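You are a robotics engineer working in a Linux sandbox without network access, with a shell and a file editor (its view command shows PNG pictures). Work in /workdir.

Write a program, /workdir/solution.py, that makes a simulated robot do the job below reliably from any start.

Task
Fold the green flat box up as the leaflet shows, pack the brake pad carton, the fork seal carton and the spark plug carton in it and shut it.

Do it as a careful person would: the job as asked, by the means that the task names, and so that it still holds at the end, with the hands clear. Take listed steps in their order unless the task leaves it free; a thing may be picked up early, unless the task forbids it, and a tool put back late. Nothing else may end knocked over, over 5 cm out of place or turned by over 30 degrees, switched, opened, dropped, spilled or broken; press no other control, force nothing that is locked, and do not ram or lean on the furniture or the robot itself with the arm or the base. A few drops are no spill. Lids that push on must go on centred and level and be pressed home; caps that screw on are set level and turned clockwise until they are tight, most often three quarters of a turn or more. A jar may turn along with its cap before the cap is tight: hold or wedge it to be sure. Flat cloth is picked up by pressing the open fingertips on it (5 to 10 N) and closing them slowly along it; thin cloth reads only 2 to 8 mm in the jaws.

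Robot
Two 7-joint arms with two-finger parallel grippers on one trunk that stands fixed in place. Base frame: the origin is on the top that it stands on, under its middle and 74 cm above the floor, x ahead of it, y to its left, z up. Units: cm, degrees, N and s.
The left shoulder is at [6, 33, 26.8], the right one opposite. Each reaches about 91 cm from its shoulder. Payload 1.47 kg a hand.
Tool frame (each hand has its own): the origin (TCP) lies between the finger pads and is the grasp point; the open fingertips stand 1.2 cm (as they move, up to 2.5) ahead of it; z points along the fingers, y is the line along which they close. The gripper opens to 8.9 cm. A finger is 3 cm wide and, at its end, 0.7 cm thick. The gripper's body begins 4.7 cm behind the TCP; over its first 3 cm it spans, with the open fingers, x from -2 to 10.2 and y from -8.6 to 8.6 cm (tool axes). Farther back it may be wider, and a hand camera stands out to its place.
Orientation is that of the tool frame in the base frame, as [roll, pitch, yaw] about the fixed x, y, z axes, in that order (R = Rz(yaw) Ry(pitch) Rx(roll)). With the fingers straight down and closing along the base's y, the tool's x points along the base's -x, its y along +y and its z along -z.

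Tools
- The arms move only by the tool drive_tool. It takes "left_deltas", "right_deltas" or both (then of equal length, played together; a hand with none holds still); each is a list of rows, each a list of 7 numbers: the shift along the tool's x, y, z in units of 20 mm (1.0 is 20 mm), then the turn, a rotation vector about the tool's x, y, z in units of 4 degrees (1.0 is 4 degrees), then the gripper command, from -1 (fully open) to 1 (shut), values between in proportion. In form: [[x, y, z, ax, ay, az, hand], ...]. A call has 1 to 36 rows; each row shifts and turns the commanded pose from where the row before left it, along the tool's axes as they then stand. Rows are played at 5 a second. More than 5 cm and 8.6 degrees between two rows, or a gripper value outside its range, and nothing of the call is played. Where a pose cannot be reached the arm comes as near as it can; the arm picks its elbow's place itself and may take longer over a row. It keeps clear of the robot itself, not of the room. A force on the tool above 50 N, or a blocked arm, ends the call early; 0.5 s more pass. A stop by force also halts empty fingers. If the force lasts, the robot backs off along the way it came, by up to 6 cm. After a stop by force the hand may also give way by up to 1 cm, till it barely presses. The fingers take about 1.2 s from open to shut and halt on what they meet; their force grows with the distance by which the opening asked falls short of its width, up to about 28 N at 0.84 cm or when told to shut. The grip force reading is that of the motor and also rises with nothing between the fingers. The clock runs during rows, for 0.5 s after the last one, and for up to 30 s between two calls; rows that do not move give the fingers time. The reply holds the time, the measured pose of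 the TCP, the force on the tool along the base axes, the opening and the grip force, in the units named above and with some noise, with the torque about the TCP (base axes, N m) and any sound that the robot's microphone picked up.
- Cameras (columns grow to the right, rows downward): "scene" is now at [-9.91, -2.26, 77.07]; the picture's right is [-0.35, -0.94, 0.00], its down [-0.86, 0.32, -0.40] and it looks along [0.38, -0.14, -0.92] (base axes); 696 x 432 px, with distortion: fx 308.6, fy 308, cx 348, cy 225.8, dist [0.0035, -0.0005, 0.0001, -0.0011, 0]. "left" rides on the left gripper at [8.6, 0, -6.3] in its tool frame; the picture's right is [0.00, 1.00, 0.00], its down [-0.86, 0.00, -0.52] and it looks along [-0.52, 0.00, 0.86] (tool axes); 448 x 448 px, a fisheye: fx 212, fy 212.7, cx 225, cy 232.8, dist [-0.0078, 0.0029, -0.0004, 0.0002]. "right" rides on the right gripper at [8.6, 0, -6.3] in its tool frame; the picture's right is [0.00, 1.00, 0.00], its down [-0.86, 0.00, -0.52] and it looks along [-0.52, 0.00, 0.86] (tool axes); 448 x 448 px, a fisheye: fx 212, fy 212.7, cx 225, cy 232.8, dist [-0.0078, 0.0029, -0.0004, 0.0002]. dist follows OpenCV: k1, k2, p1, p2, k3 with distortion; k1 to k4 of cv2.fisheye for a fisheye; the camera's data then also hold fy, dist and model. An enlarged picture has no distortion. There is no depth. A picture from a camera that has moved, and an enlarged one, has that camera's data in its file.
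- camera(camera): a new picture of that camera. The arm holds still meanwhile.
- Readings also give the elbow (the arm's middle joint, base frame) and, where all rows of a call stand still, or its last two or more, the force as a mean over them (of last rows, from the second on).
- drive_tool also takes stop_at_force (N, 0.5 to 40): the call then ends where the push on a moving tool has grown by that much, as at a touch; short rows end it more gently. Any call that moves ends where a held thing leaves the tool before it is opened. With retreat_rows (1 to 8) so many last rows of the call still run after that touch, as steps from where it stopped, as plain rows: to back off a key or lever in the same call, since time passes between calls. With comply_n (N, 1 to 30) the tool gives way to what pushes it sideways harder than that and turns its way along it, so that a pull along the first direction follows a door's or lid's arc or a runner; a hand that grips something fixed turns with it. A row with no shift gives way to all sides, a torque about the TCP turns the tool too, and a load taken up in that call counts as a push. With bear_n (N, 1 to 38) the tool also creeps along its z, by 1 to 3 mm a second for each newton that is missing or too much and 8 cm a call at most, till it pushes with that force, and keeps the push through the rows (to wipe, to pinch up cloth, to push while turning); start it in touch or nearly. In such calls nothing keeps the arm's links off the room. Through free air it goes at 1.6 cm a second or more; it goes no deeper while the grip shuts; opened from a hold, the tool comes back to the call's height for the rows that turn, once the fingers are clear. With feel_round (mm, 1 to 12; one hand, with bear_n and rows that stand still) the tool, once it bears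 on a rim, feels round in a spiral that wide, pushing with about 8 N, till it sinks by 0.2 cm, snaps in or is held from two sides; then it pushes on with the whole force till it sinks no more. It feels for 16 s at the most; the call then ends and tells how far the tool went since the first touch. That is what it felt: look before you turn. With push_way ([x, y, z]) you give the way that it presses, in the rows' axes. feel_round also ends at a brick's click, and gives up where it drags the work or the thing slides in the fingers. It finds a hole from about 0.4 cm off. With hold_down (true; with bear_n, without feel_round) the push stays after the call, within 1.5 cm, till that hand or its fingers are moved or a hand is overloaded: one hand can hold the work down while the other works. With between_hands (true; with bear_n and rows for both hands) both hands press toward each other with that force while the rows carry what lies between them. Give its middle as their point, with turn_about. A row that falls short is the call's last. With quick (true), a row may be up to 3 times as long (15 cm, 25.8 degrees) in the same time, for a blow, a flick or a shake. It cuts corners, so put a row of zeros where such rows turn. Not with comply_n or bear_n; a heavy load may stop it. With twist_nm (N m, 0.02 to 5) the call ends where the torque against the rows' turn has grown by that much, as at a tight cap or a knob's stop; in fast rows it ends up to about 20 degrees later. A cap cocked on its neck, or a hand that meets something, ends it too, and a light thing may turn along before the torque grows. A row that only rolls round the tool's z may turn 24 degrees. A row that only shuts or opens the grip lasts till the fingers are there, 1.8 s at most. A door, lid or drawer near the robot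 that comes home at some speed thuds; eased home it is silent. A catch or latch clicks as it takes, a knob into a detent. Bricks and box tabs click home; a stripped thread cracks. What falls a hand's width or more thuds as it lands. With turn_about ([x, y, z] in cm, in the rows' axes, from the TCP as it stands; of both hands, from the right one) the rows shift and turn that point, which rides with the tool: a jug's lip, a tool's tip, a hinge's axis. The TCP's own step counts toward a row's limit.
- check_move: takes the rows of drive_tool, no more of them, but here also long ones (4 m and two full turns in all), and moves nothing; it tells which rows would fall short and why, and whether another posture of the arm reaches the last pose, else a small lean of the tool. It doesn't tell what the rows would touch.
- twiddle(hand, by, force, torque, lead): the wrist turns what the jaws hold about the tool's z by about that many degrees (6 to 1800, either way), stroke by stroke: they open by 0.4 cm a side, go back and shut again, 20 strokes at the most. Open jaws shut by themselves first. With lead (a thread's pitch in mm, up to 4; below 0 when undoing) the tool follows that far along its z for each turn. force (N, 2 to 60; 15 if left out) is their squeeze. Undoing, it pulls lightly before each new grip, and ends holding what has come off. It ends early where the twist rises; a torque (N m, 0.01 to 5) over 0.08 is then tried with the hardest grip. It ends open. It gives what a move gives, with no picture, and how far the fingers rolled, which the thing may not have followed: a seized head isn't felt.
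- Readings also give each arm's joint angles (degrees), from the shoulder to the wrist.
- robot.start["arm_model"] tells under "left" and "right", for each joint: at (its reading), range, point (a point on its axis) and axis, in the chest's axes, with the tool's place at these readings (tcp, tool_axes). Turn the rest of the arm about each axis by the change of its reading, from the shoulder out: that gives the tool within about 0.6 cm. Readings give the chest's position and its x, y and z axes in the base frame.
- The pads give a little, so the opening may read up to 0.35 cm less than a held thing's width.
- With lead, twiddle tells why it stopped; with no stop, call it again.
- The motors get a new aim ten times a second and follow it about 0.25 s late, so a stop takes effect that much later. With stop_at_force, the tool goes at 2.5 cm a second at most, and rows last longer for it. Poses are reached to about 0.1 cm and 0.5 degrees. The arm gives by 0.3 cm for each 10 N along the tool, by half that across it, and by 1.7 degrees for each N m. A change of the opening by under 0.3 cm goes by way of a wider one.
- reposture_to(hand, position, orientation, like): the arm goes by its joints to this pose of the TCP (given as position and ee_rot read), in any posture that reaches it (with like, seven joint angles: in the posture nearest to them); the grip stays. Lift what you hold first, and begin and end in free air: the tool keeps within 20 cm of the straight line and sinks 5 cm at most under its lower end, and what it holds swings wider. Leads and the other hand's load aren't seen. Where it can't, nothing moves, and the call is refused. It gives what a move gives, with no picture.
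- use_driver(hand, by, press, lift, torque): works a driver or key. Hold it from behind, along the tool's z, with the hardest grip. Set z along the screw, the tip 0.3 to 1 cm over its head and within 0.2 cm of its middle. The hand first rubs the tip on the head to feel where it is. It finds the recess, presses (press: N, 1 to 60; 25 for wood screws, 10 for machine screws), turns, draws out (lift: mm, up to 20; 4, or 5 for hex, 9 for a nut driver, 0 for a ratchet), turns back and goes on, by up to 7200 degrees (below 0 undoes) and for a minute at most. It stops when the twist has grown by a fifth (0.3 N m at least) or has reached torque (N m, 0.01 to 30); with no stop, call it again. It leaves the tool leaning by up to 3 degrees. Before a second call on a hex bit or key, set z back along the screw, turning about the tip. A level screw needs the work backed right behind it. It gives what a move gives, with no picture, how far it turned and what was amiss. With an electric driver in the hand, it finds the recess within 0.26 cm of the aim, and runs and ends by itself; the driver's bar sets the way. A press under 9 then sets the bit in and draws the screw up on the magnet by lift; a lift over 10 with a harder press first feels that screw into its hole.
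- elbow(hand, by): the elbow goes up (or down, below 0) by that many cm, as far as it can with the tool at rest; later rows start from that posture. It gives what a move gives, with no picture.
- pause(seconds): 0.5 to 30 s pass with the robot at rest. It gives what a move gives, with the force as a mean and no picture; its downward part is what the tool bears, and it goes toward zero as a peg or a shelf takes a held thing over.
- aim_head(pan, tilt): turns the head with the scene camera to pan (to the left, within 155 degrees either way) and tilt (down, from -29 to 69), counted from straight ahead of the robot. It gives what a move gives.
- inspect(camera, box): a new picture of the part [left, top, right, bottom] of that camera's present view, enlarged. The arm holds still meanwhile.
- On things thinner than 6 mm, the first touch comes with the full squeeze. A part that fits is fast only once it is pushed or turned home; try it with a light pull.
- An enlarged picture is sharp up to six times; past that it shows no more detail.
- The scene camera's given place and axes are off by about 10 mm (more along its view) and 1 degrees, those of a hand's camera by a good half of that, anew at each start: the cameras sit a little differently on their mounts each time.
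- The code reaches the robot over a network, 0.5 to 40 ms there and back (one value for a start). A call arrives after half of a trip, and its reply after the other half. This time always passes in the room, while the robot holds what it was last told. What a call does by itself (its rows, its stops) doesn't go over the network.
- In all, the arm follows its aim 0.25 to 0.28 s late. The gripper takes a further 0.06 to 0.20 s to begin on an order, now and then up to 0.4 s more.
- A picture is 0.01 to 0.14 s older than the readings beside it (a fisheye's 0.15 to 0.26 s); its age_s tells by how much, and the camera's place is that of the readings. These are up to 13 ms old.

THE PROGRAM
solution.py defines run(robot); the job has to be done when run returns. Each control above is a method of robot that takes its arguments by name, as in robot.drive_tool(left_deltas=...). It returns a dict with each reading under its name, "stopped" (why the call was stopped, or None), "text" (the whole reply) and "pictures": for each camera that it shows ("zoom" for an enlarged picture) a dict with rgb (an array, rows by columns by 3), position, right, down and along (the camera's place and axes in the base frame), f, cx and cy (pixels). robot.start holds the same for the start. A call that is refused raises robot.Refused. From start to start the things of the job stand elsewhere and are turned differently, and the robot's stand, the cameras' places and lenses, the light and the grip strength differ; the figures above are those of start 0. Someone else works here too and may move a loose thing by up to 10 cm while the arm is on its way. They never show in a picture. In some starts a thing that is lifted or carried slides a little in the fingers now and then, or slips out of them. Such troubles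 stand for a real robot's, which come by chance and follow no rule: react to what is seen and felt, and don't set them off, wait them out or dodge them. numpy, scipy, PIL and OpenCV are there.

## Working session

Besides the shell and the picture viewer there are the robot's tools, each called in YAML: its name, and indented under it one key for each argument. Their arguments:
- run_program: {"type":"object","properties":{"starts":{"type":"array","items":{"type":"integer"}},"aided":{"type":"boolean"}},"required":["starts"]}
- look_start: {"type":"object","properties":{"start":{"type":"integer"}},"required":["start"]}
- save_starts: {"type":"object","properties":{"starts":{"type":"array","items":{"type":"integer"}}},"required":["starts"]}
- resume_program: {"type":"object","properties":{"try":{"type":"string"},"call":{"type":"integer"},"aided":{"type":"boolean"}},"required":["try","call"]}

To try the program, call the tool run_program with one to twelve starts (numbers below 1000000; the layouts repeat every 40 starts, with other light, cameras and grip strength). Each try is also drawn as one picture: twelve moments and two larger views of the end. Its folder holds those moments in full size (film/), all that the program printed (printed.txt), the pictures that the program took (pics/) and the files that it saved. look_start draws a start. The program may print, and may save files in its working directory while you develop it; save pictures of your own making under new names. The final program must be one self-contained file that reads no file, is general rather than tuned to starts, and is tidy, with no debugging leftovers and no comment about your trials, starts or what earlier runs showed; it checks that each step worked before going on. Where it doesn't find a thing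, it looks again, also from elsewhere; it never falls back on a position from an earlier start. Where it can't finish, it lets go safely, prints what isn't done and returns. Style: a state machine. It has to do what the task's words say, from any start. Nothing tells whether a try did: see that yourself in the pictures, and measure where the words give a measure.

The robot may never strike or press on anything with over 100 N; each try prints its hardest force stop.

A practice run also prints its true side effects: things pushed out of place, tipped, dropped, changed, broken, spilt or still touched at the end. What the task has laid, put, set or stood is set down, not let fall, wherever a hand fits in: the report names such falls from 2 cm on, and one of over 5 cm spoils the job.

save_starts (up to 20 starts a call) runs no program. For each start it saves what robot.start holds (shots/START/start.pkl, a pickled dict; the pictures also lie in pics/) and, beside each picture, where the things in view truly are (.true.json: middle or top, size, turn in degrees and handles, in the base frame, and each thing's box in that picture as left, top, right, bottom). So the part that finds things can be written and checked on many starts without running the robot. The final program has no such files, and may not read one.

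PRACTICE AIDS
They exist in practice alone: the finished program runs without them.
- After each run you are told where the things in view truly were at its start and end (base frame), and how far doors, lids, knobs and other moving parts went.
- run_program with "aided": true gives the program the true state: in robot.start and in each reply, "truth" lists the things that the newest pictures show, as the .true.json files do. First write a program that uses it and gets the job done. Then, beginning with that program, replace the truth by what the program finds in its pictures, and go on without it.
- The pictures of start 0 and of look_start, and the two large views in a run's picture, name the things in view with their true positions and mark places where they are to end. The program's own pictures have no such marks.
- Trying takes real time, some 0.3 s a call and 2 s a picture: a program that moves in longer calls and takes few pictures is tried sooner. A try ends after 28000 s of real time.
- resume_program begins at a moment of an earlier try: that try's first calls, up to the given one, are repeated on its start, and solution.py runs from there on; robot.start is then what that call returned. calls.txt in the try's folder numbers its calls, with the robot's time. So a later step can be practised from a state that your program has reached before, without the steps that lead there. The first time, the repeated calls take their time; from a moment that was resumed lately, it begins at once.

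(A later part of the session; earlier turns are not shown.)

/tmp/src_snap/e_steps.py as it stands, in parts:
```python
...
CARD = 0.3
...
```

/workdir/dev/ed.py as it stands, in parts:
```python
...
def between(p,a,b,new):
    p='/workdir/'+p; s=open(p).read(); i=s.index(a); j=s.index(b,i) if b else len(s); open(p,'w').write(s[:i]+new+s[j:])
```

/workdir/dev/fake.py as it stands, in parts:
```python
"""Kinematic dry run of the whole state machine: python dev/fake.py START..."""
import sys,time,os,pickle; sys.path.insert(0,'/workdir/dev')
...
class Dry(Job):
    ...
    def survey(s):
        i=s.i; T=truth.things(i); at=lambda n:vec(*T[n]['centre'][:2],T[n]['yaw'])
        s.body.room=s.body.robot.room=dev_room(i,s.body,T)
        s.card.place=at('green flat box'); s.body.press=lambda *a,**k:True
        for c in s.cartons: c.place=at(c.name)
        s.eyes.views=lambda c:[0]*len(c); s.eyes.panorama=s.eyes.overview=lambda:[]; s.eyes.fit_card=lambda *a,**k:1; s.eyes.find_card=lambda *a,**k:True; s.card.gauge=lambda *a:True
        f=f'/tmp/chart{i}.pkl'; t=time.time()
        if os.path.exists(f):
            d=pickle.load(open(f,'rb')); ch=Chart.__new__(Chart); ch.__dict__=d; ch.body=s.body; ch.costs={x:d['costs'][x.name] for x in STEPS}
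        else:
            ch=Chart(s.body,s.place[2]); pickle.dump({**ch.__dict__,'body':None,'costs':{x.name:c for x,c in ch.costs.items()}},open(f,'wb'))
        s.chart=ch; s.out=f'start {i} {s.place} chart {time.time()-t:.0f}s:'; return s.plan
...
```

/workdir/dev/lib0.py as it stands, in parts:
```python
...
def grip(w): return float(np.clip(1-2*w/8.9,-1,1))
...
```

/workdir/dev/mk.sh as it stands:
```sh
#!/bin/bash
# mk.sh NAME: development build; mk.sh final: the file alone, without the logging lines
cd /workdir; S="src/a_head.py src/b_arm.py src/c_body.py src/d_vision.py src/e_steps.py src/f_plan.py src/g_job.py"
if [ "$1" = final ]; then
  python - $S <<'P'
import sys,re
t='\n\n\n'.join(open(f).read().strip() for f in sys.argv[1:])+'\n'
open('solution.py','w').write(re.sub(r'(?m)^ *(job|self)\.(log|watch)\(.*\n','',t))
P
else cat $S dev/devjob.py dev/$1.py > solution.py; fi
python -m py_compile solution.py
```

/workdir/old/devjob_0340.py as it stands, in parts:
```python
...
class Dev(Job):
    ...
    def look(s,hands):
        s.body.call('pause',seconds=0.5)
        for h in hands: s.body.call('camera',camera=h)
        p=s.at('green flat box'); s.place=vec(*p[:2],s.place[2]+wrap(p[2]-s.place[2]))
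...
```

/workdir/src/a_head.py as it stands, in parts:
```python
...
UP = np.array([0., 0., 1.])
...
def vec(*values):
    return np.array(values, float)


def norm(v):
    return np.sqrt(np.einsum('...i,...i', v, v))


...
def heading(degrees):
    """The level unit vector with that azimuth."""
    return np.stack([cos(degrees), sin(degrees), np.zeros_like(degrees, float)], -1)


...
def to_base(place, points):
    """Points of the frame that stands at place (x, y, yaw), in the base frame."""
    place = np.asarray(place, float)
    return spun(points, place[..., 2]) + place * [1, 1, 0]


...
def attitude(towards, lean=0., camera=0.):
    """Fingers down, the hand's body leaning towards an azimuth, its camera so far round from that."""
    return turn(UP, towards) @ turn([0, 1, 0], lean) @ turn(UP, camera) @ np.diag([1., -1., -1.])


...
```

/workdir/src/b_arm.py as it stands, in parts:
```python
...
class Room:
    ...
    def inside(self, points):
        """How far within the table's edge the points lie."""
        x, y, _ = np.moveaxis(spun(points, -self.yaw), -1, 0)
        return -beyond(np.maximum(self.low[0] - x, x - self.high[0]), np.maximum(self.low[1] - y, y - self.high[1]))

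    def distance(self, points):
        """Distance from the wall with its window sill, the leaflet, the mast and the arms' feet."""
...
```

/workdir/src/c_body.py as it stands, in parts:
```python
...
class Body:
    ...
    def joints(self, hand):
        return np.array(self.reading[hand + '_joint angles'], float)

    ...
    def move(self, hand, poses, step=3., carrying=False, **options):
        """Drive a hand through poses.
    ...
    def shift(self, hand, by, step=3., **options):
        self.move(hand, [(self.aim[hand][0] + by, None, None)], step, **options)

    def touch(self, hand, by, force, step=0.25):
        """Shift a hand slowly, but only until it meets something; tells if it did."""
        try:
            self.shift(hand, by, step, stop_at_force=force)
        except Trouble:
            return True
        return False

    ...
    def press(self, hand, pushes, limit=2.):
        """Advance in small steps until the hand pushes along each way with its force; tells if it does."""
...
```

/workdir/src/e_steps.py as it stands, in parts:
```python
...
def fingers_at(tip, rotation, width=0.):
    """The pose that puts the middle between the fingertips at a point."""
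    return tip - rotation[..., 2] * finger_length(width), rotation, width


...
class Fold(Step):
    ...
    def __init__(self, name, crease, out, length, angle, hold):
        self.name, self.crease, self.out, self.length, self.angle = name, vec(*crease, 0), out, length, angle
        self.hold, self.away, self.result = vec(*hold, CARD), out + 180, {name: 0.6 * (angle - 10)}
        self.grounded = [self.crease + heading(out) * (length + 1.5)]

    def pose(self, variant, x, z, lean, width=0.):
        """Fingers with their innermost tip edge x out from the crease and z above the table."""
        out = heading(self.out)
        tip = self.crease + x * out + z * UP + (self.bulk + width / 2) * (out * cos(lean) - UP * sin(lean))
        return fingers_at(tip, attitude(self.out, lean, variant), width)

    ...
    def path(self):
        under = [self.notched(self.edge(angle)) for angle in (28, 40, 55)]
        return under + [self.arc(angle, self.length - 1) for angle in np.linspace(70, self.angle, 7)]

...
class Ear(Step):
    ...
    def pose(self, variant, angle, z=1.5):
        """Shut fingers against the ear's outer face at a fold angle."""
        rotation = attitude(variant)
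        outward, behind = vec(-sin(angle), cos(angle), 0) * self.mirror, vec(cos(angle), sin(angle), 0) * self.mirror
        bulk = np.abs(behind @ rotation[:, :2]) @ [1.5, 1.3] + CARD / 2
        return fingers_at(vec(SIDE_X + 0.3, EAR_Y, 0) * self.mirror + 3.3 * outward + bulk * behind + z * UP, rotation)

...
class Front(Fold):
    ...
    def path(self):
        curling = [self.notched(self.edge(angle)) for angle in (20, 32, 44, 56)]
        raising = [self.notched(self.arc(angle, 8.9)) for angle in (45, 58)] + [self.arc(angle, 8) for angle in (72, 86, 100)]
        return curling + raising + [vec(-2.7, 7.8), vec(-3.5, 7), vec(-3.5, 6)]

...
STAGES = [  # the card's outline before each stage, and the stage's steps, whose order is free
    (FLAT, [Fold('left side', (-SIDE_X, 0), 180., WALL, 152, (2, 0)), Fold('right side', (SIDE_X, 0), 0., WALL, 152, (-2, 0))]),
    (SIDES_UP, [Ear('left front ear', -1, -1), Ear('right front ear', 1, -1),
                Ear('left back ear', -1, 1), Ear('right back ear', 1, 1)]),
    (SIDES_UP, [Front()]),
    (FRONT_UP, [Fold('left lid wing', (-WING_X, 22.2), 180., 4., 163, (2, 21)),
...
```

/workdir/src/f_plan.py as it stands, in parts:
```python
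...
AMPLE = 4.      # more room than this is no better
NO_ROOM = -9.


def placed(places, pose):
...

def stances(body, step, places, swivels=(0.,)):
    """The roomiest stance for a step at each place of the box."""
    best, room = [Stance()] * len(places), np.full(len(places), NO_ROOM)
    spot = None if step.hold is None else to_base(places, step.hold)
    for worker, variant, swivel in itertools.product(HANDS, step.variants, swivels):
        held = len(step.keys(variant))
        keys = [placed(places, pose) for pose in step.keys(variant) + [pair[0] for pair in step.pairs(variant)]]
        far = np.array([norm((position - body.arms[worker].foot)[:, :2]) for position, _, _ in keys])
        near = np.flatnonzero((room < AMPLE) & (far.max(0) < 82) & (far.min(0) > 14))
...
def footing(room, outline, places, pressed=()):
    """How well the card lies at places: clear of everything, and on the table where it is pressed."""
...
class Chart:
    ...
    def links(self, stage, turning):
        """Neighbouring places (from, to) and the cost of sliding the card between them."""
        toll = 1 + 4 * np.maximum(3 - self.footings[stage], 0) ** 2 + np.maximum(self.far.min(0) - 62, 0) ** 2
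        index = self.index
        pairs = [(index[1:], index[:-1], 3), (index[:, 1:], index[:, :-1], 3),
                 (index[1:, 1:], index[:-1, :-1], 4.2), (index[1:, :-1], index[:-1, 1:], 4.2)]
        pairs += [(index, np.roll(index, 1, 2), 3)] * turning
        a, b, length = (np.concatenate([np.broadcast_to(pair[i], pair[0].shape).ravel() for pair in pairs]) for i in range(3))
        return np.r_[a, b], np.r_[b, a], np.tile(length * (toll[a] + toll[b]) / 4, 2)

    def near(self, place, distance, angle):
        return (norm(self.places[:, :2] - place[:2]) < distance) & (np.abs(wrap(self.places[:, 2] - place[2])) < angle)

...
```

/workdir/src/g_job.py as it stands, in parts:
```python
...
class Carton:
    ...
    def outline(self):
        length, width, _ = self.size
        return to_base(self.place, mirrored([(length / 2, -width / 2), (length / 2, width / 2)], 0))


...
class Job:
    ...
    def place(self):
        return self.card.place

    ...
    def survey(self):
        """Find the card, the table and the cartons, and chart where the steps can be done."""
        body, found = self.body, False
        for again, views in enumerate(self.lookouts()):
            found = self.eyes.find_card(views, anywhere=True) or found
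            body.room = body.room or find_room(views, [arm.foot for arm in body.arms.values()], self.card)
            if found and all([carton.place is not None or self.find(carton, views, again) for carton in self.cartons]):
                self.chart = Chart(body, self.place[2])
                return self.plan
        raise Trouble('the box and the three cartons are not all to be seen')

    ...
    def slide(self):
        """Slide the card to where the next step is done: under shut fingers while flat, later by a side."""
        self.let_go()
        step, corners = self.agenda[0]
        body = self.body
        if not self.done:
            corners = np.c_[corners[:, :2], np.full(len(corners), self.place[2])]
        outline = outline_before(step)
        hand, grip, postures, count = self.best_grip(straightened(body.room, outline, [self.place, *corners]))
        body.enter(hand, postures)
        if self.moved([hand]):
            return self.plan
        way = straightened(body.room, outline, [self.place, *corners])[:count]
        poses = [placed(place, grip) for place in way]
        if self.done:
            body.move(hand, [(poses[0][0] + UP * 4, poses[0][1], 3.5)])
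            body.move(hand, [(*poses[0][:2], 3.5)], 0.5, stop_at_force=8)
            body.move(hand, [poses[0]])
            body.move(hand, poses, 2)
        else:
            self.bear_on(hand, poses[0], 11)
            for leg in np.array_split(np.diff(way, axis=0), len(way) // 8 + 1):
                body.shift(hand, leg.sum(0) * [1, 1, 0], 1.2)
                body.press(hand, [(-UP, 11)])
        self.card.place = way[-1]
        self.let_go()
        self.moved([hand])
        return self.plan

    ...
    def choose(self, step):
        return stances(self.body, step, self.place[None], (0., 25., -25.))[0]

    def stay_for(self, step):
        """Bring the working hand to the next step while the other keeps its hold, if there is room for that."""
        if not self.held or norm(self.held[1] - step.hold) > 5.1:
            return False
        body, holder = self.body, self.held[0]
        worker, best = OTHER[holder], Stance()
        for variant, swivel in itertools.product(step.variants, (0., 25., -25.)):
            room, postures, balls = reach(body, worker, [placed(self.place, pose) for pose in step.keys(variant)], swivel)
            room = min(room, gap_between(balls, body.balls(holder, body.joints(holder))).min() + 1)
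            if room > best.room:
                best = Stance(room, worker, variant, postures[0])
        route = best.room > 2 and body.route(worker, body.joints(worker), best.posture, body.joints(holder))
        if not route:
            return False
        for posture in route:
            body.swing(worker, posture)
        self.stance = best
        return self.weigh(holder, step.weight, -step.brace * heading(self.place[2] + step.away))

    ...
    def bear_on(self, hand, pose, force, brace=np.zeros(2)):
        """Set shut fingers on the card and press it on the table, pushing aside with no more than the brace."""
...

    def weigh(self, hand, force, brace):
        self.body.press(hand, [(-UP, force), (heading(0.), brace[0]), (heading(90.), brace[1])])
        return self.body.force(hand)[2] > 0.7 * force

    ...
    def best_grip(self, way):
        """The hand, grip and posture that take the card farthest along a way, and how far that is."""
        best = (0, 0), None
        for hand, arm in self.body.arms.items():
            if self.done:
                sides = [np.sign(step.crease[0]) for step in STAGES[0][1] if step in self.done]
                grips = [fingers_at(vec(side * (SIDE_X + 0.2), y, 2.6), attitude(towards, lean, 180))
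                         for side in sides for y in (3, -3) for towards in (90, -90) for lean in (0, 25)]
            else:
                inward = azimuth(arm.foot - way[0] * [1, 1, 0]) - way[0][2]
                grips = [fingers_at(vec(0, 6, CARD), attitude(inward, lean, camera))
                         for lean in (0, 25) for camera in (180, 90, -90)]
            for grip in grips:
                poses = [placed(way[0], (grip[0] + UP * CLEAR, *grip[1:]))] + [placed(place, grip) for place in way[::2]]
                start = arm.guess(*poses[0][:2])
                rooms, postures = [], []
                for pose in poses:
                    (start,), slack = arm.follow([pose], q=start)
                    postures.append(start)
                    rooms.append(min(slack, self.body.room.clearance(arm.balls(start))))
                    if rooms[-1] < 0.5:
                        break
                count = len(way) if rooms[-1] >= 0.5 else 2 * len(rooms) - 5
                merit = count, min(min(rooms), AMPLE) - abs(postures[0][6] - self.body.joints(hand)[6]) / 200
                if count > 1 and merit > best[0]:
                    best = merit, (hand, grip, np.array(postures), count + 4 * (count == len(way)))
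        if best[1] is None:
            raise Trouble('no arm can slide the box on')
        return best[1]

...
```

```bash
cd /workdir; cat src/d_vision.py
```

```text
# ---------------------------------------------------------------- seeing

CARD = 0.3      # its thickness
SIDE_X, WALL_Y, EAR_Y, LID_Y, WING_X, FLAP_Y, WALL = 9.65, 8.16, 7.81, 12.94, 9.2, 28.24, 4.8
COLOURS = {     # above zero for the colour, from the logarithms of red over green and of green over blue
    'grey': lambda red, yellow: 0.15 - np.hypot(red - 0.04, yellow - 0.02),
    'green': lambda red, yellow: np.minimum(-0.07 - red, yellow - 0.08),
    'red': lambda red, yellow: np.minimum(red - 0.22, 0.45 * (red - 0.1) - yellow),
    'yellow': lambda red, yellow: np.minimum(yellow - 0.3 - 1.1 * red, np.minimum(red + 0.1, 0.36 - red)),
    'blue': lambda red, yellow: np.minimum(-0.09 - yellow, 0.06 - red)}
MAST_BALLS = np.array([(x, 0, 9.5, 4.3) for x in np.arange(-10, 6, 2.5)] + [(0, 0, 2, 5.3), (0, 0, 6, 5.3)]
                      + [(-0.26 * (z - 8), 0, z, 3.3) for z in range(12, 45, 3)])


class View:
    """A picture, with the parts that the robot hides; the mount is the camera's shift and turn in its own axes."""

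    def __init__(self, picture, mount, arm_balls):
        def covered(balls, margin):
            middles = (balls[:, :3] - self.eye) @ self.axes
            tangents = np.sqrt(np.maximum(norm(middles) ** 2 - (margin * balls[:, 3]) ** 2, 0))
            return (rays @ middles.T > norm(rays)[..., None] * tangents).any(-1)
        self.picture, self.mount, self.fisheye = picture, mount, picture.get('model') == 'fisheye'
        self.focal, self.centre = vec(picture['f'], picture['fy']), vec(picture['cx'], picture['cy'])
        self.logs = np.log(cv2.GaussianBlur(picture['rgb'].astype(np.float32), (0, 0), 0.6) + 4)
        self.chroma = self.logs[..., 0] - self.logs[..., 1], self.logs[..., 1] - self.logs[..., 2]
        height, width = self.logs.shape[:2]
        pixels = np.stack(np.meshgrid(np.arange(1.5, width, 4), np.arange(1.5, height, 4)), -1)
        flat = (pixels - self.centre) / self.focal
        off = norm(flat)[..., None]
        rays = np.concatenate([flat, off / np.tan(off) if self.fisheye else np.ones_like(off)], -1)
        framed = self.fisheye & ((off[..., 0] > 1.07) | (pixels[..., 1] > 0.79 * height))    # lens rim and gripper body
        near, hidden = (cv2.resize(np.uint8(part), (width, height))
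                        for part in (covered(np.r_[arm_balls, MAST_BALLS], 1.5), framed | covered(MAST_BALLS, 1)))
        robot = cv2.morphologyEx(near & (self.colour('grey') > 0), cv2.MORPH_OPEN, np.ones((3, 3)))
        self.open = 1 - np.float32(hidden | cv2.dilate(robot, np.ones((5, 5))))

    @property
    def axes(self):
        given = np.array([self.picture[key] for key in ('right', 'down', 'along')]).T
        return given @ Rotation.from_rotvec(self.mount[3:], degrees=True).as_matrix()

    @property
    def eye(self):
        return self.picture['position'] + self.axes @ self.mount[:3]

    def pixels(self, points):
        local = (points - self.eye) @ self.axes
        flat, depth, k = local[..., :2], local[..., 2:], self.picture['dist']
        if self.fisheye:
            off = norm(flat)[..., None] + 1e-9
            angle = np.arctan2(off, depth)
            flat = flat / off * angle * np.polyval([*k[::-1], 1], np.minimum(angle, 1.2) ** 2)
        else:
            flat = flat / np.maximum(depth, 1e-3)
            square = np.minimum(norm(flat)[..., None] ** 2, 3)
            flat = flat * (np.polyval([k[4], k[1], k[0], 1], square) + 2 * np.clip(flat, -2, 2) @ [[k[3]], [k[2]]]) + square * [k[3], k[2]]
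        return np.clip(self.centre + self.focal * flat, -9, 9999).astype(np.float32)

    def sample(self, image, points):
        """The values of an image at a grid of points; not a number where they are hidden."""
        pixels = self.pixels(points)
        return np.where(cv2.remap(self.open, pixels, None, cv2.INTER_LINEAR) > 0.99,
                        cv2.remap(image, pixels, None, cv2.INTER_LINEAR), np.nan)

    def colour(self, name):
        return COLOURS[name](*self.chroma)

    def evidence(self, name):
        """1 for a colour and -1 for others; print and glare tell little."""
        pale = (self.colour('grey') > -0.04) | (self.picture['rgb'][..., 1] > 240)
        return np.where(self.colour(name) > 0, 1, np.where(pale, -0.1, -1))

    def shadow(self, points, level=0.):
        """Where the rays through points meet a level."""
        eye = self.eye
        return eye + (points - eye) * (eye[2] - level) / np.maximum(eye[2] - points[..., 2:], 0.3 * eye[2])


def table_grid(centre, reach, pitch, level=0.):
    steps = np.arange(-int(reach / pitch), int(reach / pitch) + 1) * pitch
    return np.stack(np.broadcast_arrays(centre[0] + steps[:, None], centre[1] + steps, level), -1)


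def votes(views, images, points):
    """What the image of each view has at points, or 0 if it does not see them, shared among the views that do."""
    values = np.array([np.where(view.eye[2] > 0.4 * norm(points * [1, 1, 0] - view.eye), view.sample(np.float32(image), points), np.nan)
                       for view, image in zip(views, images)])
    return np.float32(np.nan_to_num(values) / np.maximum(np.isfinite(values).sum(0), 1))


def search(views, colour, solids, centre, reach, yaws, pitch):
    """The place, within reach of a centre, where convex solids best cover a colour that ends at their outline.

    Also tells how much of them was in view, and how well what was in view agreed."""
    span, level = 1.5 * norm(np.concatenate(solids)).max() + 3, np.concatenate(solids)[:, 2].mean()
    grid, half = table_grid(centre, reach + span, pitch, level), int(span / pitch)
    maps = votes(views, [view.evidence(colour) for view in views], grid)
    spots, size, best = grid[half:-half, half:-half], 2 * half + 1, (-np.inf,)
    for yaw in yaws:
        insides = np.zeros((len(views), 3 * size, 3 * size), np.float32)
        for (view, inside), solid in itertools.product(zip(views, insides), solids):
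            corners = (view.shadow(to_base([*centre[:2], yaw], solid), level)[:, :2] - centre[:2]) / pitch + half
            cv2.fillConvexPoly(inside, cv2.convexHull(np.int32(16 * (3 * corners[:, ::-1] + 1))), 1., shift=4)
        insides = insides.reshape(-1, size, 3, size, 3).mean((2, 4))
        rims = 2 * ndimage.gaussian_filter(insides, (0, 1.2 / pitch, 1.2 / pitch)) * (1 - insides)
        scores = sum(cv2.matchTemplate(labels, inside, cv2.TM_CCORR) - cv2.matchTemplate(np.maximum(labels, 0), rim, cv2.TM_CCORR)
                     for labels, inside, rim in zip(maps, insides, rims))
        i, j = np.unravel_index(np.where(norm(spots[..., :2] - centre[:2]) <= reach, scores, -np.inf).argmax(), scores.shape)
        if scores[i, j] > best[0]:
            seen = (np.abs(maps[:, i:i + size, j:j + size]) * insides).sum() + 1
            best = scores[i, j], vec(*spots[i, j, :2], yaw), seen / (insides.sum((1, 2)).mean() + 1), scores[i, j] / seen
    return best[1:]


def find_carton(views, carton, centre, reach, level):
    """The place of a carton that stands at a level within reach of a centre, and how surely it was seen."""
    solids = [np.array(list(itertools.product((-0.5, 0.5), (-0.5, 0.5), (0, 1)))) * carton.size + level * UP]
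    place = search(views, carton.colour, solids, centre, reach, np.arange(0, carton.symmetry, 22.5), 0.5)[0]
    place = search(views, carton.colour, solids, place, 3, np.arange(0, carton.symmetry, 9.), 0.25)[0]
    place, seen, agreed = search(views, carton.colour, solids, place, 0.8, place[2] + np.arange(-8, 9, 2.), 0.125)
    return place, agreed * min(1, seen / 0.6)


def wood(view):
    """Above zero where a view shows the table, whose colour it learns from what looks like wood."""
    red, yellow = (view.sample(part, table_grid(vec(15, 0), 60, 1.)) for part in view.chroma)
    likely = (yellow > np.maximum(0.12, 0.8 * red)) & (yellow < 0.5) & (red > 0.05)
    red, yellow = view.chroma[0] - np.median(np.r_[red[likely], 0.17]), view.chroma[1] - np.median(np.r_[yellow[likely], 0.28])
    return np.min([0.11 + yellow, 0.25 - yellow, 0.13 + red, yellow + 0.075 - 1.2 * red], 0)


def find_table(views):
    """The yaw and the corners of the rectangle round the robot that holds most wood."""
    half, images = 125, [np.sign(np.maximum(wood(view), view.colour('green'))) for view in views]
    top, best = votes(views, images, table_grid(vec(0, 0), half, 1.)).sum(0) - 0.05, (-np.inf,)
    for yaw in np.arange(0, 180, 0.5):
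        turned, spans = cv2.warpAffine(top, cv2.getRotationMatrix2D((half, half), -yaw, 1), top.shape), [(half - 20, half + 20)] * 2
        for axis in (0, 1, 0, 1):
            sums = np.cumsum(np.take(turned, range(*spans[1 - axis]), 1 - axis).sum(1 - axis))
            spans[axis] = sums[:half - 10].argmin() + 1, sums[half + 10:].argmax() + half + 11
        low, high = np.transpose(spans) - half - 0.5
        if np.diff(high - low) < 0:
            best = max(best, (sums[spans[1][1] - 1] - sums[spans[1][0] - 1], yaw, low, high), key=lambda option: option[0])
    return best[1:]


def find_room(views, feet, card):
    """The table, and the leaflet that stands along its edge by the wall."""
    def shown(images, points):
        return (votes(views, images, to_base(places, points)) > 0).any(0).mean(1)
    (yaw, low, high), best = find_table(views), (-np.inf,)
    face = np.array([(x, 13.5 * share - 9.6, 26.5 * share) for x in np.linspace(-19, 19, 20) for share in np.linspace(0.1, 0.7, 7)])
    under, around = (np.concatenate([along([(-21 - out, 2, 0), (-21 - out, -9.6 - out, 0), (21 + out, -9.6 - out, 0), (21 + out, 2, 0)], 2)
                                     for out in outs]) for outs in ((-0.4, -1.4, -2.4), (0.4, 1.4, 2.4)))
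    greens, woods = [view.colour('green') for view in views], [wood(view) for view in views]
    blank = to_base(card.place, card.marks[::16])
    for _ in range(2):
        places = np.array([(x, high[1] - y, off) for x in np.arange(low[0] + 15, high[0] - 12) for y in range(10, 16) for off in range(-6, 7, 3)])
        places = (spun(places * [1, 1, 0], yaw) + UP * (places[:, 2:] + yaw))[:, None]
        places = places[(np.abs(from_base(places, blank)) > [19, 6, 9]).any(2).all(1)]
        drawn = shown(greens, face)
        scores = 5 * np.minimum(drawn, 0.15) + shown(list(map(np.maximum, woods, greens)), around) - 1.5 * shown(woods, under)
        scores -= np.abs(places[:, 0, 2] - yaw) / 300
        if scores.max() > best[0]:
            best = scores.max(), Room(yaw, low, high, places[scores.argmax(), 0], feet)
        yaw, low, high = yaw + 180, -high, -low
    return best[1]


def symmetric(half):
    return [(-half[0][0], half[0][1])] + half + [(-x, y) for x, y in half[:0:-1]]


def flipped(outline):
    outline = [(-x, y) for x, y in outline]
    return outline[1::-1] + outline[:1:-1]


PANELS = {      # the panel that each hangs on, and its flat outline: anticlockwise, beginning with that crease
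    'floor': (None, symmetric([(SIDE_X, -WALL_Y), (SIDE_X, WALL_Y)])),
    'front wall': ('floor', symmetric([(-9.8, -WALL_Y), (-9.8, -12.96)])),
    'wall top': ('front wall', symmetric([(-9.4, -12.96), (-9.4, -13.64)])),
    'inner wall': ('wall top', symmetric([(-9.37, -13.64), (-9.05, -18.25)])),
    'back wall': ('floor', symmetric([(9.68, WALL_Y), (9.68, LID_Y)])),
    'lid': ('back wall', symmetric([(WING_X, LID_Y), (WING_X, FLAP_Y)])),
    'lid flap': ('lid', symmetric([(8.7, FLAP_Y), (7.4, 32.23)])),
    'right side': ('floor', [(SIDE_X, EAR_Y), (SIDE_X, -EAR_Y), (14.44, -EAR_Y), (14.44, EAR_Y)]),
    'right front ear': ('right side', [(14.25, -EAR_Y), (9.95, -EAR_Y), (9.95, -13.76), (13.25, -13.76), (14.25, -11.7)]),
    'right back ear': ('right side', [(9.95, EAR_Y), (14.25, EAR_Y), (14.25, 11.35), (13.28, 13.35), (9.95, 13.35)]),
    'right lid wing': ('lid', [(WING_X, 27.65), (WING_X, 13.45), (10.3, 14), (11.3, 14.85), (12.36, 16.35), (13.18, 18.25),
                               (13.18, 26.05)])}
PANELS.update({name.replace('right', 'left'): (parent.replace('right', 'left'), flipped(outline))
               for name, (parent, outline) in PANELS.items() if name.startswith('right')})


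class Card:
    """The box as hinged slabs, green on their faces and creases but not on their cut edges, fitted to pictures."""

    def __init__(self):
        self.place, self.angles = np.zeros(3), dict.fromkeys(PANELS, 0.)
        self.outlines = [np.array([(x, y, CARD / 2) for x, y in outline]) for _, outline in PANELS.values()]
        self.moves = np.eye(len(PANELS), dtype=bool)      # the creases that move each panel
        for i, (parent, _) in enumerate(PANELS.values()):
            if parent:
                self.moves[i] |= self.moves[list(PANELS).index(parent)]
        self.planes, self.green = np.tile([0., 0, 1, CARD], (len(PANELS), 9, 1)), np.ones((len(PANELS), 9), bool)
        self.planes[:, 1], marks = (0, 0, -1, 0), []
        for i, outline in enumerate(self.outlines):
            for k, (a, b) in enumerate(zip(outline, np.roll(outline, -1, 0)), 2):
                way, count = (b - a) / norm(b - a), int(norm(b - a) / 0.6) + 1
                outward = np.cross(way, UP)
                beside = ((a + b) / 2 + 0.05 * outward)[:2].tolist()
                self.planes[i, k] = *outward, outward @ a
                self.green[i, k] = any(cv2.pointPolygonTest(np.float32(other), beside, False) > 0 for _, other in PANELS.values())
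                marks += [(i, *(a + share * (b - a) + face * UP), *way)
                          for share in (np.arange(count) + 0.5) / count for face in (-CARD / 2, CARD / 2)]
        self.owners, self.marks, self.ways = np.array(marks)[:, 0].astype(int), np.array(marks)[:, 1:4], np.array(marks)[:, 4:]

    def frames(self, place):
        """The rotation and the shift that take each panel from the flat card to where it is."""
        frames = {None: (turn(UP, place[2]), place * [1, 1, 0])}
        for (name, (parent, _)), (a, b, *_) in zip(PANELS.items(), self.outlines):
            (rotation, shift), fold = frames[parent], turn((b - a) / norm(b - a), self.angles[name] * bool(parent))
            frames[name] = rotation @ fold, shift + rotation @ (a - fold @ a)
        return (np.array([frames[name][k] for name in PANELS]) for k in (0, 1))

    def solids(self):
        return [outline @ rotation.T + shift for outline, rotation, shift in zip(self.outlines, *self.frames(np.zeros(3)))]

    def cast(self, eye, points):
        """Whether the rays through points meet green card, and at which share of the way they meet the card."""
        rotations, shifts = self.frames(self.place)
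        normals = self.planes[..., :3] @ rotations.swapaxes(1, 2)
        room = self.planes[..., 3] + np.einsum('pkc,pc->pk', normals, shifts - eye)
        slopes = np.tensordot(points - eye, normals, (1, 2)) + 1e-12
        entries, exits = np.where(slopes < 0, room / slopes, 0), np.where(slopes > 0, room / slopes, np.inf)
        shares = np.where(entries.max(2) < exits.min(2), entries.max(2), np.inf)
        rays, panels = np.arange(len(points)), shares.argmin(1)
        return self.green[panels, entries[rays, panels].argmax(1)] & np.isfinite(shares.min(1)), shares.min(1)

    def borders(self, view, reach, chosen=slice(None)):
        """Marks where the green should end in a view: panel, point, way out of the green, pixel size,
        and how far along that way it does end, which is infinite if not within reach."""
        (rotations, shifts), eye, owners = self.frames(self.place), view.eye, self.owners[chosen]
        points = np.einsum('nij,nj->ni', rotations[owners], self.marks[chosen]) + shifts[owners]
        across = np.cross(points - eye, np.einsum('nij,nj->ni', rotations[owners], self.ways[chosen]))
        fit = np.isfinite(view.sample(view.open, points[None])[0]) & (norm(across) > 0.3 * norm(points - eye))
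        owners, points, across = owners[fit], points[fit], across[fit] / norm(across[fit])[:, None]
        pixel = norm(points - eye) / view.focal[0]
        beside = points + np.multiply.outer([-0.2, -1, -1.8, 0.2, 1, 1.8], pixel[:, None] * across)
        green, share = (part.reshape(2, 3, -1) for part in self.cast(eye, beside.reshape(-1, 3)))
        fit = (green.all(1) & ~green.any(1)[::-1]).any(0) & (share[:, 0].max(0) > 1 - 0.1 / norm(points - eye))
        owners, points, pixel, across = owners[fit], points[fit], pixel[fit], (across * (2 * green[0, 0, :, None] - 1))[fit]
        if not len(points):
            return owners, points, across, pixel, pixel
        steps = np.linspace(-1, 1, 41) * (reach + 3 * pixel[:, None])
        values = view.sample(view.colour('green'), points[:, None] + steps[..., None] * across[:, None])
        inner, outer = values[:, :-1], values[:, 1:]
        ends = np.where((inner > 0) & (outer <= 0), steps[:, :-1] + np.diff(steps) * inner / np.maximum(inner - outer, 1e-6), np.inf)
        return owners, points, across, pixel, ends[np.arange(len(ends)), np.abs(ends).argmin(1)]

    def fit(self, views, doubt, mounts, reaches):
        """Move the card, and the mounts that come with a doubt, until its borders lie on those of the views.

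        Tells the share of the borders that do, or nothing if they leave the place in doubt."""
        def state():
            return np.concatenate([self.place, list(self.angles.values()), *(mount for mount, _ in mounts)])
        raised = self.moves @ (np.array(list(self.angles.values())) != 0)
        doubts = [doubt, [1e-3], np.where(raised, 6., 1.)[1:], *(np.full(6, spread) for _, spread in mounts)]
        prior, firmness = state(), np.diag(np.concatenate(doubts) ** -2.)
        prior[3 + len(PANELS):] = 0
        for reach in reaches:
            rotations, shifts = self.frames(self.place)
            ends = np.einsum('pij,pkj->kpi', rotations, [outline[:2] for outline in self.outlines]) + shifts
            axes = (ends[1] - ends[0]) / norm(ends[1] - ends[0])[:, None]
            parts = []
            for view in views:
                owners, points, across, pixel, miss = self.borders(view, reach)
                slopes = [across[:, :2], np.radians(np.cross(points - self.place * [1, 1, 0], across)[:, 2:]),
                          np.radians(np.einsum('npi,pi->np', np.cross(points[:, None] - ends[0], across[:, None]), axes)) * self.moves[owners]]
                own = -np.c_[across @ view.axes, np.radians(np.cross(points - view.eye, across) @ view.axes)]
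                slopes += [own * (mount is view.mount) for mount, _ in mounts]
                parts.append((np.concatenate(slopes, 1), miss, np.hypot(0.08, 0.8 * pixel)))
            slopes, miss, noise = (np.concatenate(part) for part in zip(*parts))
            found, change = np.isfinite(miss), np.zeros(len(prior))
            agreed = np.abs(miss) < 2.5 * noise
            slopes, miss, noise = slopes[found], miss[found], noise[found]
            for _ in range(4):
                weights = (3 * noise) ** -2 / (1 + ((miss - slopes @ change) / np.maximum(noise, reach / 3)) ** 2) ** 2
                knowledge = firmness + slopes.T @ (weights[:, None] * slopes)
                change = np.linalg.solve(knowledge, slopes.T @ (weights * miss) + firmness @ (prior - state()))
            self.place, folds, *rest = np.split(state() + change, np.cumsum([3, len(PANELS)] + [6] * len(mounts)))
            self.angles = dict(zip(PANELS, folds * raised))
            for (mount, _), value in zip(mounts, rest):
                mount[:] = value
        return agreed.sum() / (len(agreed) + 5) * (np.diag(np.linalg.inv(knowledge))[:3] < [0.25, 0.25, 4]).all()

    def gauge(self, views, shapes):
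        """Take on those fold angles that explain the views clearly better than unlike ones; tells if some do."""
        known, scores = self.angles, []
        for shape in shapes:
            self.angles = known | shape
            chosen = np.isin(self.owners, [list(PANELS).index(name) for name in shape])
            miss = np.concatenate([self.borders(view, 0.2, chosen)[4] for view in views])
            scores.append(np.maximum(1 - (miss / 0.4) ** 2, -0.6).sum())
        best, angles = np.argmax(scores), np.array([list(shape.values()) for shape in shapes])
        clear = scores[best] > np.max(np.array(scores)[np.abs(angles - angles[best])[:, :2].sum(1) > 25], initial=0) + 6
        self.angles = known | shapes[best] if clear else known
        return clear


class Eyes:
    """The cameras, with what is known of how they sit on their mounts, and the card as they last saw it."""

    def __init__(self, body):
        self.body, self.card = body, Card()
        self.mounts = {camera: np.zeros(6) for camera in ('scene', *HANDS)}
        self.doubts = {'scene': 1., 'left': 0.5, 'right': 0.5}      # about the mounts, in cm and degrees

    def view(self, camera):
        body, balls = self.body, []
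        picture = body.call('camera', camera=camera)['pictures'][camera]
        for hand, arm in body.arms.items():
            own = np.c_[arm.balls(body.joints(hand), body.opening(hand)), ARM_RADII]
            balls += [np.delete(own, slice(8, len(HAND_BALLS) + 2), 0) if hand == camera else own]
            balls += [[(*arm.foot[:2], z, 6) for z in (0, 12)]]
        return View(picture, self.mounts[camera], np.concatenate(balls))

    def views(self, cameras):
        self.body.call('pause', seconds=0.5)
        return [self.view(camera) for camera in cameras]

    def panorama(self):
        views = self.views(self.mounts)
        for pan in (-90, 0, 90):
            self.body.call('aim_head', pan=pan, tilt=60)
            views += self.views(['scene'])
        return views

    def overview(self):
        """The card from the head and from both hands."""
        self.body.call('aim_head', pan=float(azimuth(self.card.place)), tilt=60)
        return self.views(self.mounts)

    def fit_card(self, views, place, angles, rough):
        self.card.place, self.card.angles = place, dict(angles)
        reaches = (2.5, 2., 1.6, 1.2, 0.8, 0.5, 0.3, 0.2)[2 * (not rough):]
        mounts = [(self.mounts[camera], doubt) for camera, doubt in self.doubts.items()]
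        return self.card.fit(views, (2., 2., 5.) if rough else (1., 1., 4.), mounts, reaches)

    def find_card(self, views, anywhere=False):
        """Fit the card where it was, else round about or anywhere; tells if that worked."""
        card, trials = self.card, []
        known, angles, solids = card.place, card.angles, card.solids()
        for centre, reach, swing in [(known, 0, 0), (known, 14, 40), (vec(25, 0, 0), 90, 180)][:2 + anywhere]:
            place = centre
            if reach:
                place = search(views, 'green', solids, centre, reach, centre[2] + np.arange(-swing, swing + 1, 5.), 1.)[0]
                place = search(views, 'green', solids, place, 4, place[2] + np.arange(-8, 9, 2.), 0.5)[0]
            trials.append((self.fit_card(views, place, angles, reach > 0), card.place))
            if trials[-1][0] > 0.8:
                return True
            for camera in self.doubts:
                self.mounts[camera][:] = 0
        agreement, place = max(trials, key=lambda trial: trial[0])
        if agreement > 0.55:
            return self.fit_card(views, place, angles, False) > 0
        card.place, card.angles = known, angles
        return False
```

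```bash
cd /workdir; cat > /tmp/e1.py <<'E'
import sys; sys.path.insert(0,'/workdir/dev')
from ed import *
between('src/f_plan.py','def footing(','    def links(','''def footing(room, outline, places):
    """How well the card lies at places: clear of everything, and mostly on the table."""
    def spread(points):
        return to_base(places[:, None], np.array(points))
    inner = outline[::2] * [0.35, 1, 1]
    return np.min([room.distance(spread(np.r_[outline, inner])).min(1) + 1.5, room.inside(spread(outline)).min(1) + 14,
                   room.inside(spread([(x, y, 0) for x in (-7, 7) for y in (-6, 12)])).min(1)], 0)


class Chart:
    """Places of the box on a grid: how well each step can be done at each, and the ways between them."""
    move_cost = 40.

    def __init__(self, body, place):
        self.body = body
        x, y = (place[:2] + 1.5) % 3 - 1.5
        axes = x + np.arange(9, 70, 3), y + np.arange(-69, 70, 3), place[2] + np.arange(-180, 180, 10)
        self.places = np.stack(np.meshgrid(*axes, indexing='ij'), -1).reshape(-1, 3)
        self.index = np.arange(len(self.places)).reshape([len(axis) for axis in axes])
        self.far = np.array([norm(self.places[:, :2] - arm.foot[:2]) for arm in body.arms.values()])
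        self.footings = [footing(body.room, outline, self.places) for outline, _ in STAGES]
        sample = (np.indices(self.index.shape).sum(0).ravel() % 2 == 0) & (self.far.max(0) < 95)
        self.costs = {step: self.rate(step, np.where(sample & (free > 1), free, NO_ROOM), (0.,))
                      for (_, steps), free in zip(STAGES, self.footings) for step in steps}
        # The flat card cannot be turned, so the few places that it can be slid to get a closer look.
        free = np.where(self.near(place, 1, 1), AMPLE, np.where(self.near(place, 25, 1), self.footings[0] + 0.5, NO_ROOM))
        for step in STAGES[0][1]:
            self.costs[step] = np.minimum(self.costs[step], self.rate(step, free, SWIVELS))

    def rate(self, step, free, swivels):
        """The cost of doing a step at each of the places where the card lies free."""
        fit = np.flatnonzero(free > 0.8)
        pressed = to_base(self.places[fit, None], np.array([*step.grounded, step.hold]))
        room = np.minimum(free[fit], self.body.room.inside(pressed).min(1))
        fit, room = fit[room > 0.3], np.minimum(room[room > 0.3], AMPLE)
        room = np.minimum(room, [stance.room for stance in stances(self.body, step, self.places[fit], swivels)])
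        cost = np.full(len(self.places), np.inf)
        cost[fit] = np.where(room > 0, 8 * (AMPLE - room) ** 2, np.inf)
        return cost

''')
E
cat dev/ed.py; grep -n "step_footing\|\.hold is None\|hold, away" src/*.py
```

```text
def sub(p,pairs):
    p='/workdir/'+p; s=open(p).read()
    for a,b in pairs:
        assert s.count(a)==1,(p,a,s.count(a)); s=s.replace(a,b)
    open(p,'w').write(s)
def between(p,a,b,new):
    p='/workdir/'+p; s=open(p).read(); i=s.index(a); j=s.index(b,i) if b else len(s); open(p,'w').write(s[:i]+new+s[j:])
src/e_steps.py:27:    name, hold, away, weight, brace, grounded = '', None, 0., 18., 0., ()
src/f_plan.py:35:    spot = None if step.hold is None else to_base(places, step.hold)
src/f_plan.py:94:        room = np.minimum(step_footing(self.body.room, step, outline, self.places[fit]), AMPLE)
src/f_plan.py:152:def step_footing(room, step, outline, places):
src/f_plan.py:153:    pressed = list(step.grounded) + ([] if step.hold is None else [step.hold])
```

```bash
cd /workdir; cat >> /tmp/e1.py <<'E'
sub('src/f_plan.py',[("np.array([*step.grounded, step.hold])","np.array(step.grounded)"),
 ("NO_ROOM = -9.\n","NO_ROOM = -9.\nSWIVELS = 0., 25., -25.     # of an elbow round its arm's line\n"),
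 ("def stances(body, step, places, swivels=(0.,)):","def stances(body, step, places, swivels):"),
 ("""        toll = 1 + 4 * np.maximum(3 - self.footings[stage], 0) ** 2 + np.maximum(self.far.min(0) - 62, 0) ** 2
        index = self.index
""","""        free, index = self.footings[stage], self.index
        toll = 1 + 4 * np.maximum(3 - free, 0) ** 2 + 30 * np.minimum(free, 0) ** 2 + np.maximum(self.far.min(0) - 62, 0) ** 2
"""),
 ("""def step_footing(room, step, outline, places):
    pressed = list(step.grounded) + ([] if step.hold is None else [step.hold])
    return footing(room, outline, places, pressed)


""","")])
sub('src/e_steps.py',[("    name, hold, away, weight, brace, grounded = '', None, 0., 18., 0., ()\n","    name, hold, away, weight, brace = '', None, 0., 18., 0.\n    grounded = [vec(0, 0, 0)]       # points that need the table under them\n"),
 ("self.grounded = [self.crease + heading(out) * (length + 1.5)]","self.grounded = [self.hold, self.crease + heading(out) * (length + 1.5)]")])
sub('src/g_job.py',[("Chart(body, self.place[2])","Chart(body, self.place)"),
 ("self.place[None], (0., 25., -25.))[0]","self.place[None], SWIVELS)[0]"),
 ("itertools.product(step.variants, (0., 25., -25.))","itertools.product(step.variants, SWIVELS)"),
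 ("""            body.move(hand, poses, 2)
        else:
            self.bear_on(hand, poses[0], 11)
            for leg in np.array_split(np.diff(way, axis=0), len(way) // 8 + 1):
                body.shift(hand, leg.sum(0) * [1, 1, 0], 1.2)
                body.press(hand, [(-UP, 11)])
        self.card.place = way[-1]
""","""            body.move(hand, poses, 2)
            self.card.place = way[-1]
        else:
            self.drag(hand, poses[0], way)
"""),
 ("""    def weigh(self, hand, force, brace):""","""    def drag(self, hand, pose, way):
        \"\"\"Take the flat card along a way under shut fingers; it lags a little behind them.\"\"\"
        body = self.body
        self.bear_on(hand, pose, 11)
        start = body.pose(hand)[0]
        for leg in np.array_split(np.diff(way, axis=0), len(way) // 8 + 1):
            if body.touch(hand, leg.sum(0) * [1.1, 1.1, 0], 30, 0.5):
                break
            body.press(hand, [(-UP, 11)])
        self.card.place = self.place + (body.pose(hand)[0] - start) * [0.85, 0.85, 0]

    def weigh(self, hand, force, brace):"""),
 ("""                grips = [fingers_at(vec(0, 6, CARD), attitude(inward, lean, camera))
                         for lean in (0, 25) for camera in (180, 90, -90)]
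""","""                grips = [fingers_at(vec(*spot, CARD), attitude(inward, lean, camera)) for lean in (0, 25)
                         for camera in (180, 90, -90) for spot in ((0, 6), (0, -3), (0, 16), (6, 4), (-6, 4))]
"""),
 ("""                merit = count, min(min(rooms), AMPLE) - abs(postures[0][6] - self.body.joints(hand)[6]) / 200
""","""                effort = abs(postures[0][6] - self.body.joints(hand)[6]) / 200 + norm(grip[0][:2] - [0, 6]) / 5 * (not self.done)
                merit = count, min(min(rooms), AMPLE) - effort
"""),
 ("        best = (0, 0), None\n","        best = (1, np.inf), None\n"),("if count > 1 and merit > best[0]:","if merit > best[0]:")])
sub('dev/fake.py',[("Chart(s.body,s.place[2])","Chart(s.body,s.place)")])
E
python /tmp/e1.py; rm -f /tmp/chart*.pkl; export OMP_NUM_THREADS=1 OPENBLAS_NUM_THREADS=1
(python dev/fake.py 23 7 25 15 0 27 36 16 8 2 > /tmp/f1.txt 2>&1 &) ; (python dev/fake.py 9 11 12 19 24 31 33 3 22 39 > /tmp/f2.txt 2>&1 &) ; sleep 420; cat /tmp/f1.txt /tmp/f2.txt
```

```text
start 23 [ 29. -33. -34.] chart 33s: f:r[12. 12.] s:r[27. 18.] b:l[27. 33.]++++++ RS(0). ->[ 41. -27.  56.] LS(3). LFE(4) RBE(4). ->[ 32. -39. -34.] RFE(4). LBE(3). FW(2). ->[ 29. -36. -14.] LLW(5). RLW(4). ->[  32.  -18. -184.] ->[  32.  -18. -184.] LF(5). f:r s:l b:r L(3). | done 12 robot 713s calls 324 cpu 68s []
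start 7 [ 30.  40. 124.] chart 131s: f:r[ 30. -51.] s:r[ 45. -51.] b:r[ 18. -60.]+-++++ LS(2). RS(2). ->[ 36.  -4. 134.] RFE(4). LFE(4). RBE(4). ->[ 36. -20.   4.] LBE(4). FW(1). LLW(3). RLW(4). LF(4). f:r s:r b:r L(3). | done 12 robot 674s calls 296 cpu 185s []
start 25 [ 30. -31. -70.] chart 40s: f:r[21. 12.] s:l[30. 24.]++++++ RS(3). ->[ 42. -28.  60.] LS(4). LFE(4) RBE(4). ->[ 32. -37. -40.] LBE(4). ->[ 32. -37. -20.] RFE(4). FW(1). LLW(5). RLW(5). ->[  36.  -19. -190.] ->[  36.  -19. -190.] LF(5). f:r s:l b:l L(4). | done 12 robot 697s calls 312 cpu 81s []
start 9 [26. 42. 58.] chart 127s: s:l[15. -6.] b:l[ 33. -30.] ->[38. 39. 58.].++++++ LS(4). RS(4). RFE(3) RBE(4) ->[38.  0.  8.] LFE(4). LBE(4). FW(1). RLW(3). ->[40. -9.  8.] LLW(4). LF(4). f:r s:l b:l L(4). | done 12 robot 625s calls 286 cpu 171s []
start 11 [ 32. -32. -69.] chart 42s: f:l[30. 21.] b:r[27. 33.]++++++ RS(4). ->[ 47. -26.  61.] LS(4). LFE(4) LBE(3) RBE(4). ->[ 32. -35. -19.] RFE(4). FW(1). LLW(5). RLW(5). ->[  35.  -17. -189.] ->[  35.  -17. -189.] LF(4). f:r s:r b:r L(4). | done 12 robot 679s calls 300 cpu 83s []
```

```bash
cd /workdir; dev/mk.sh none
```

```text
(no output)
```

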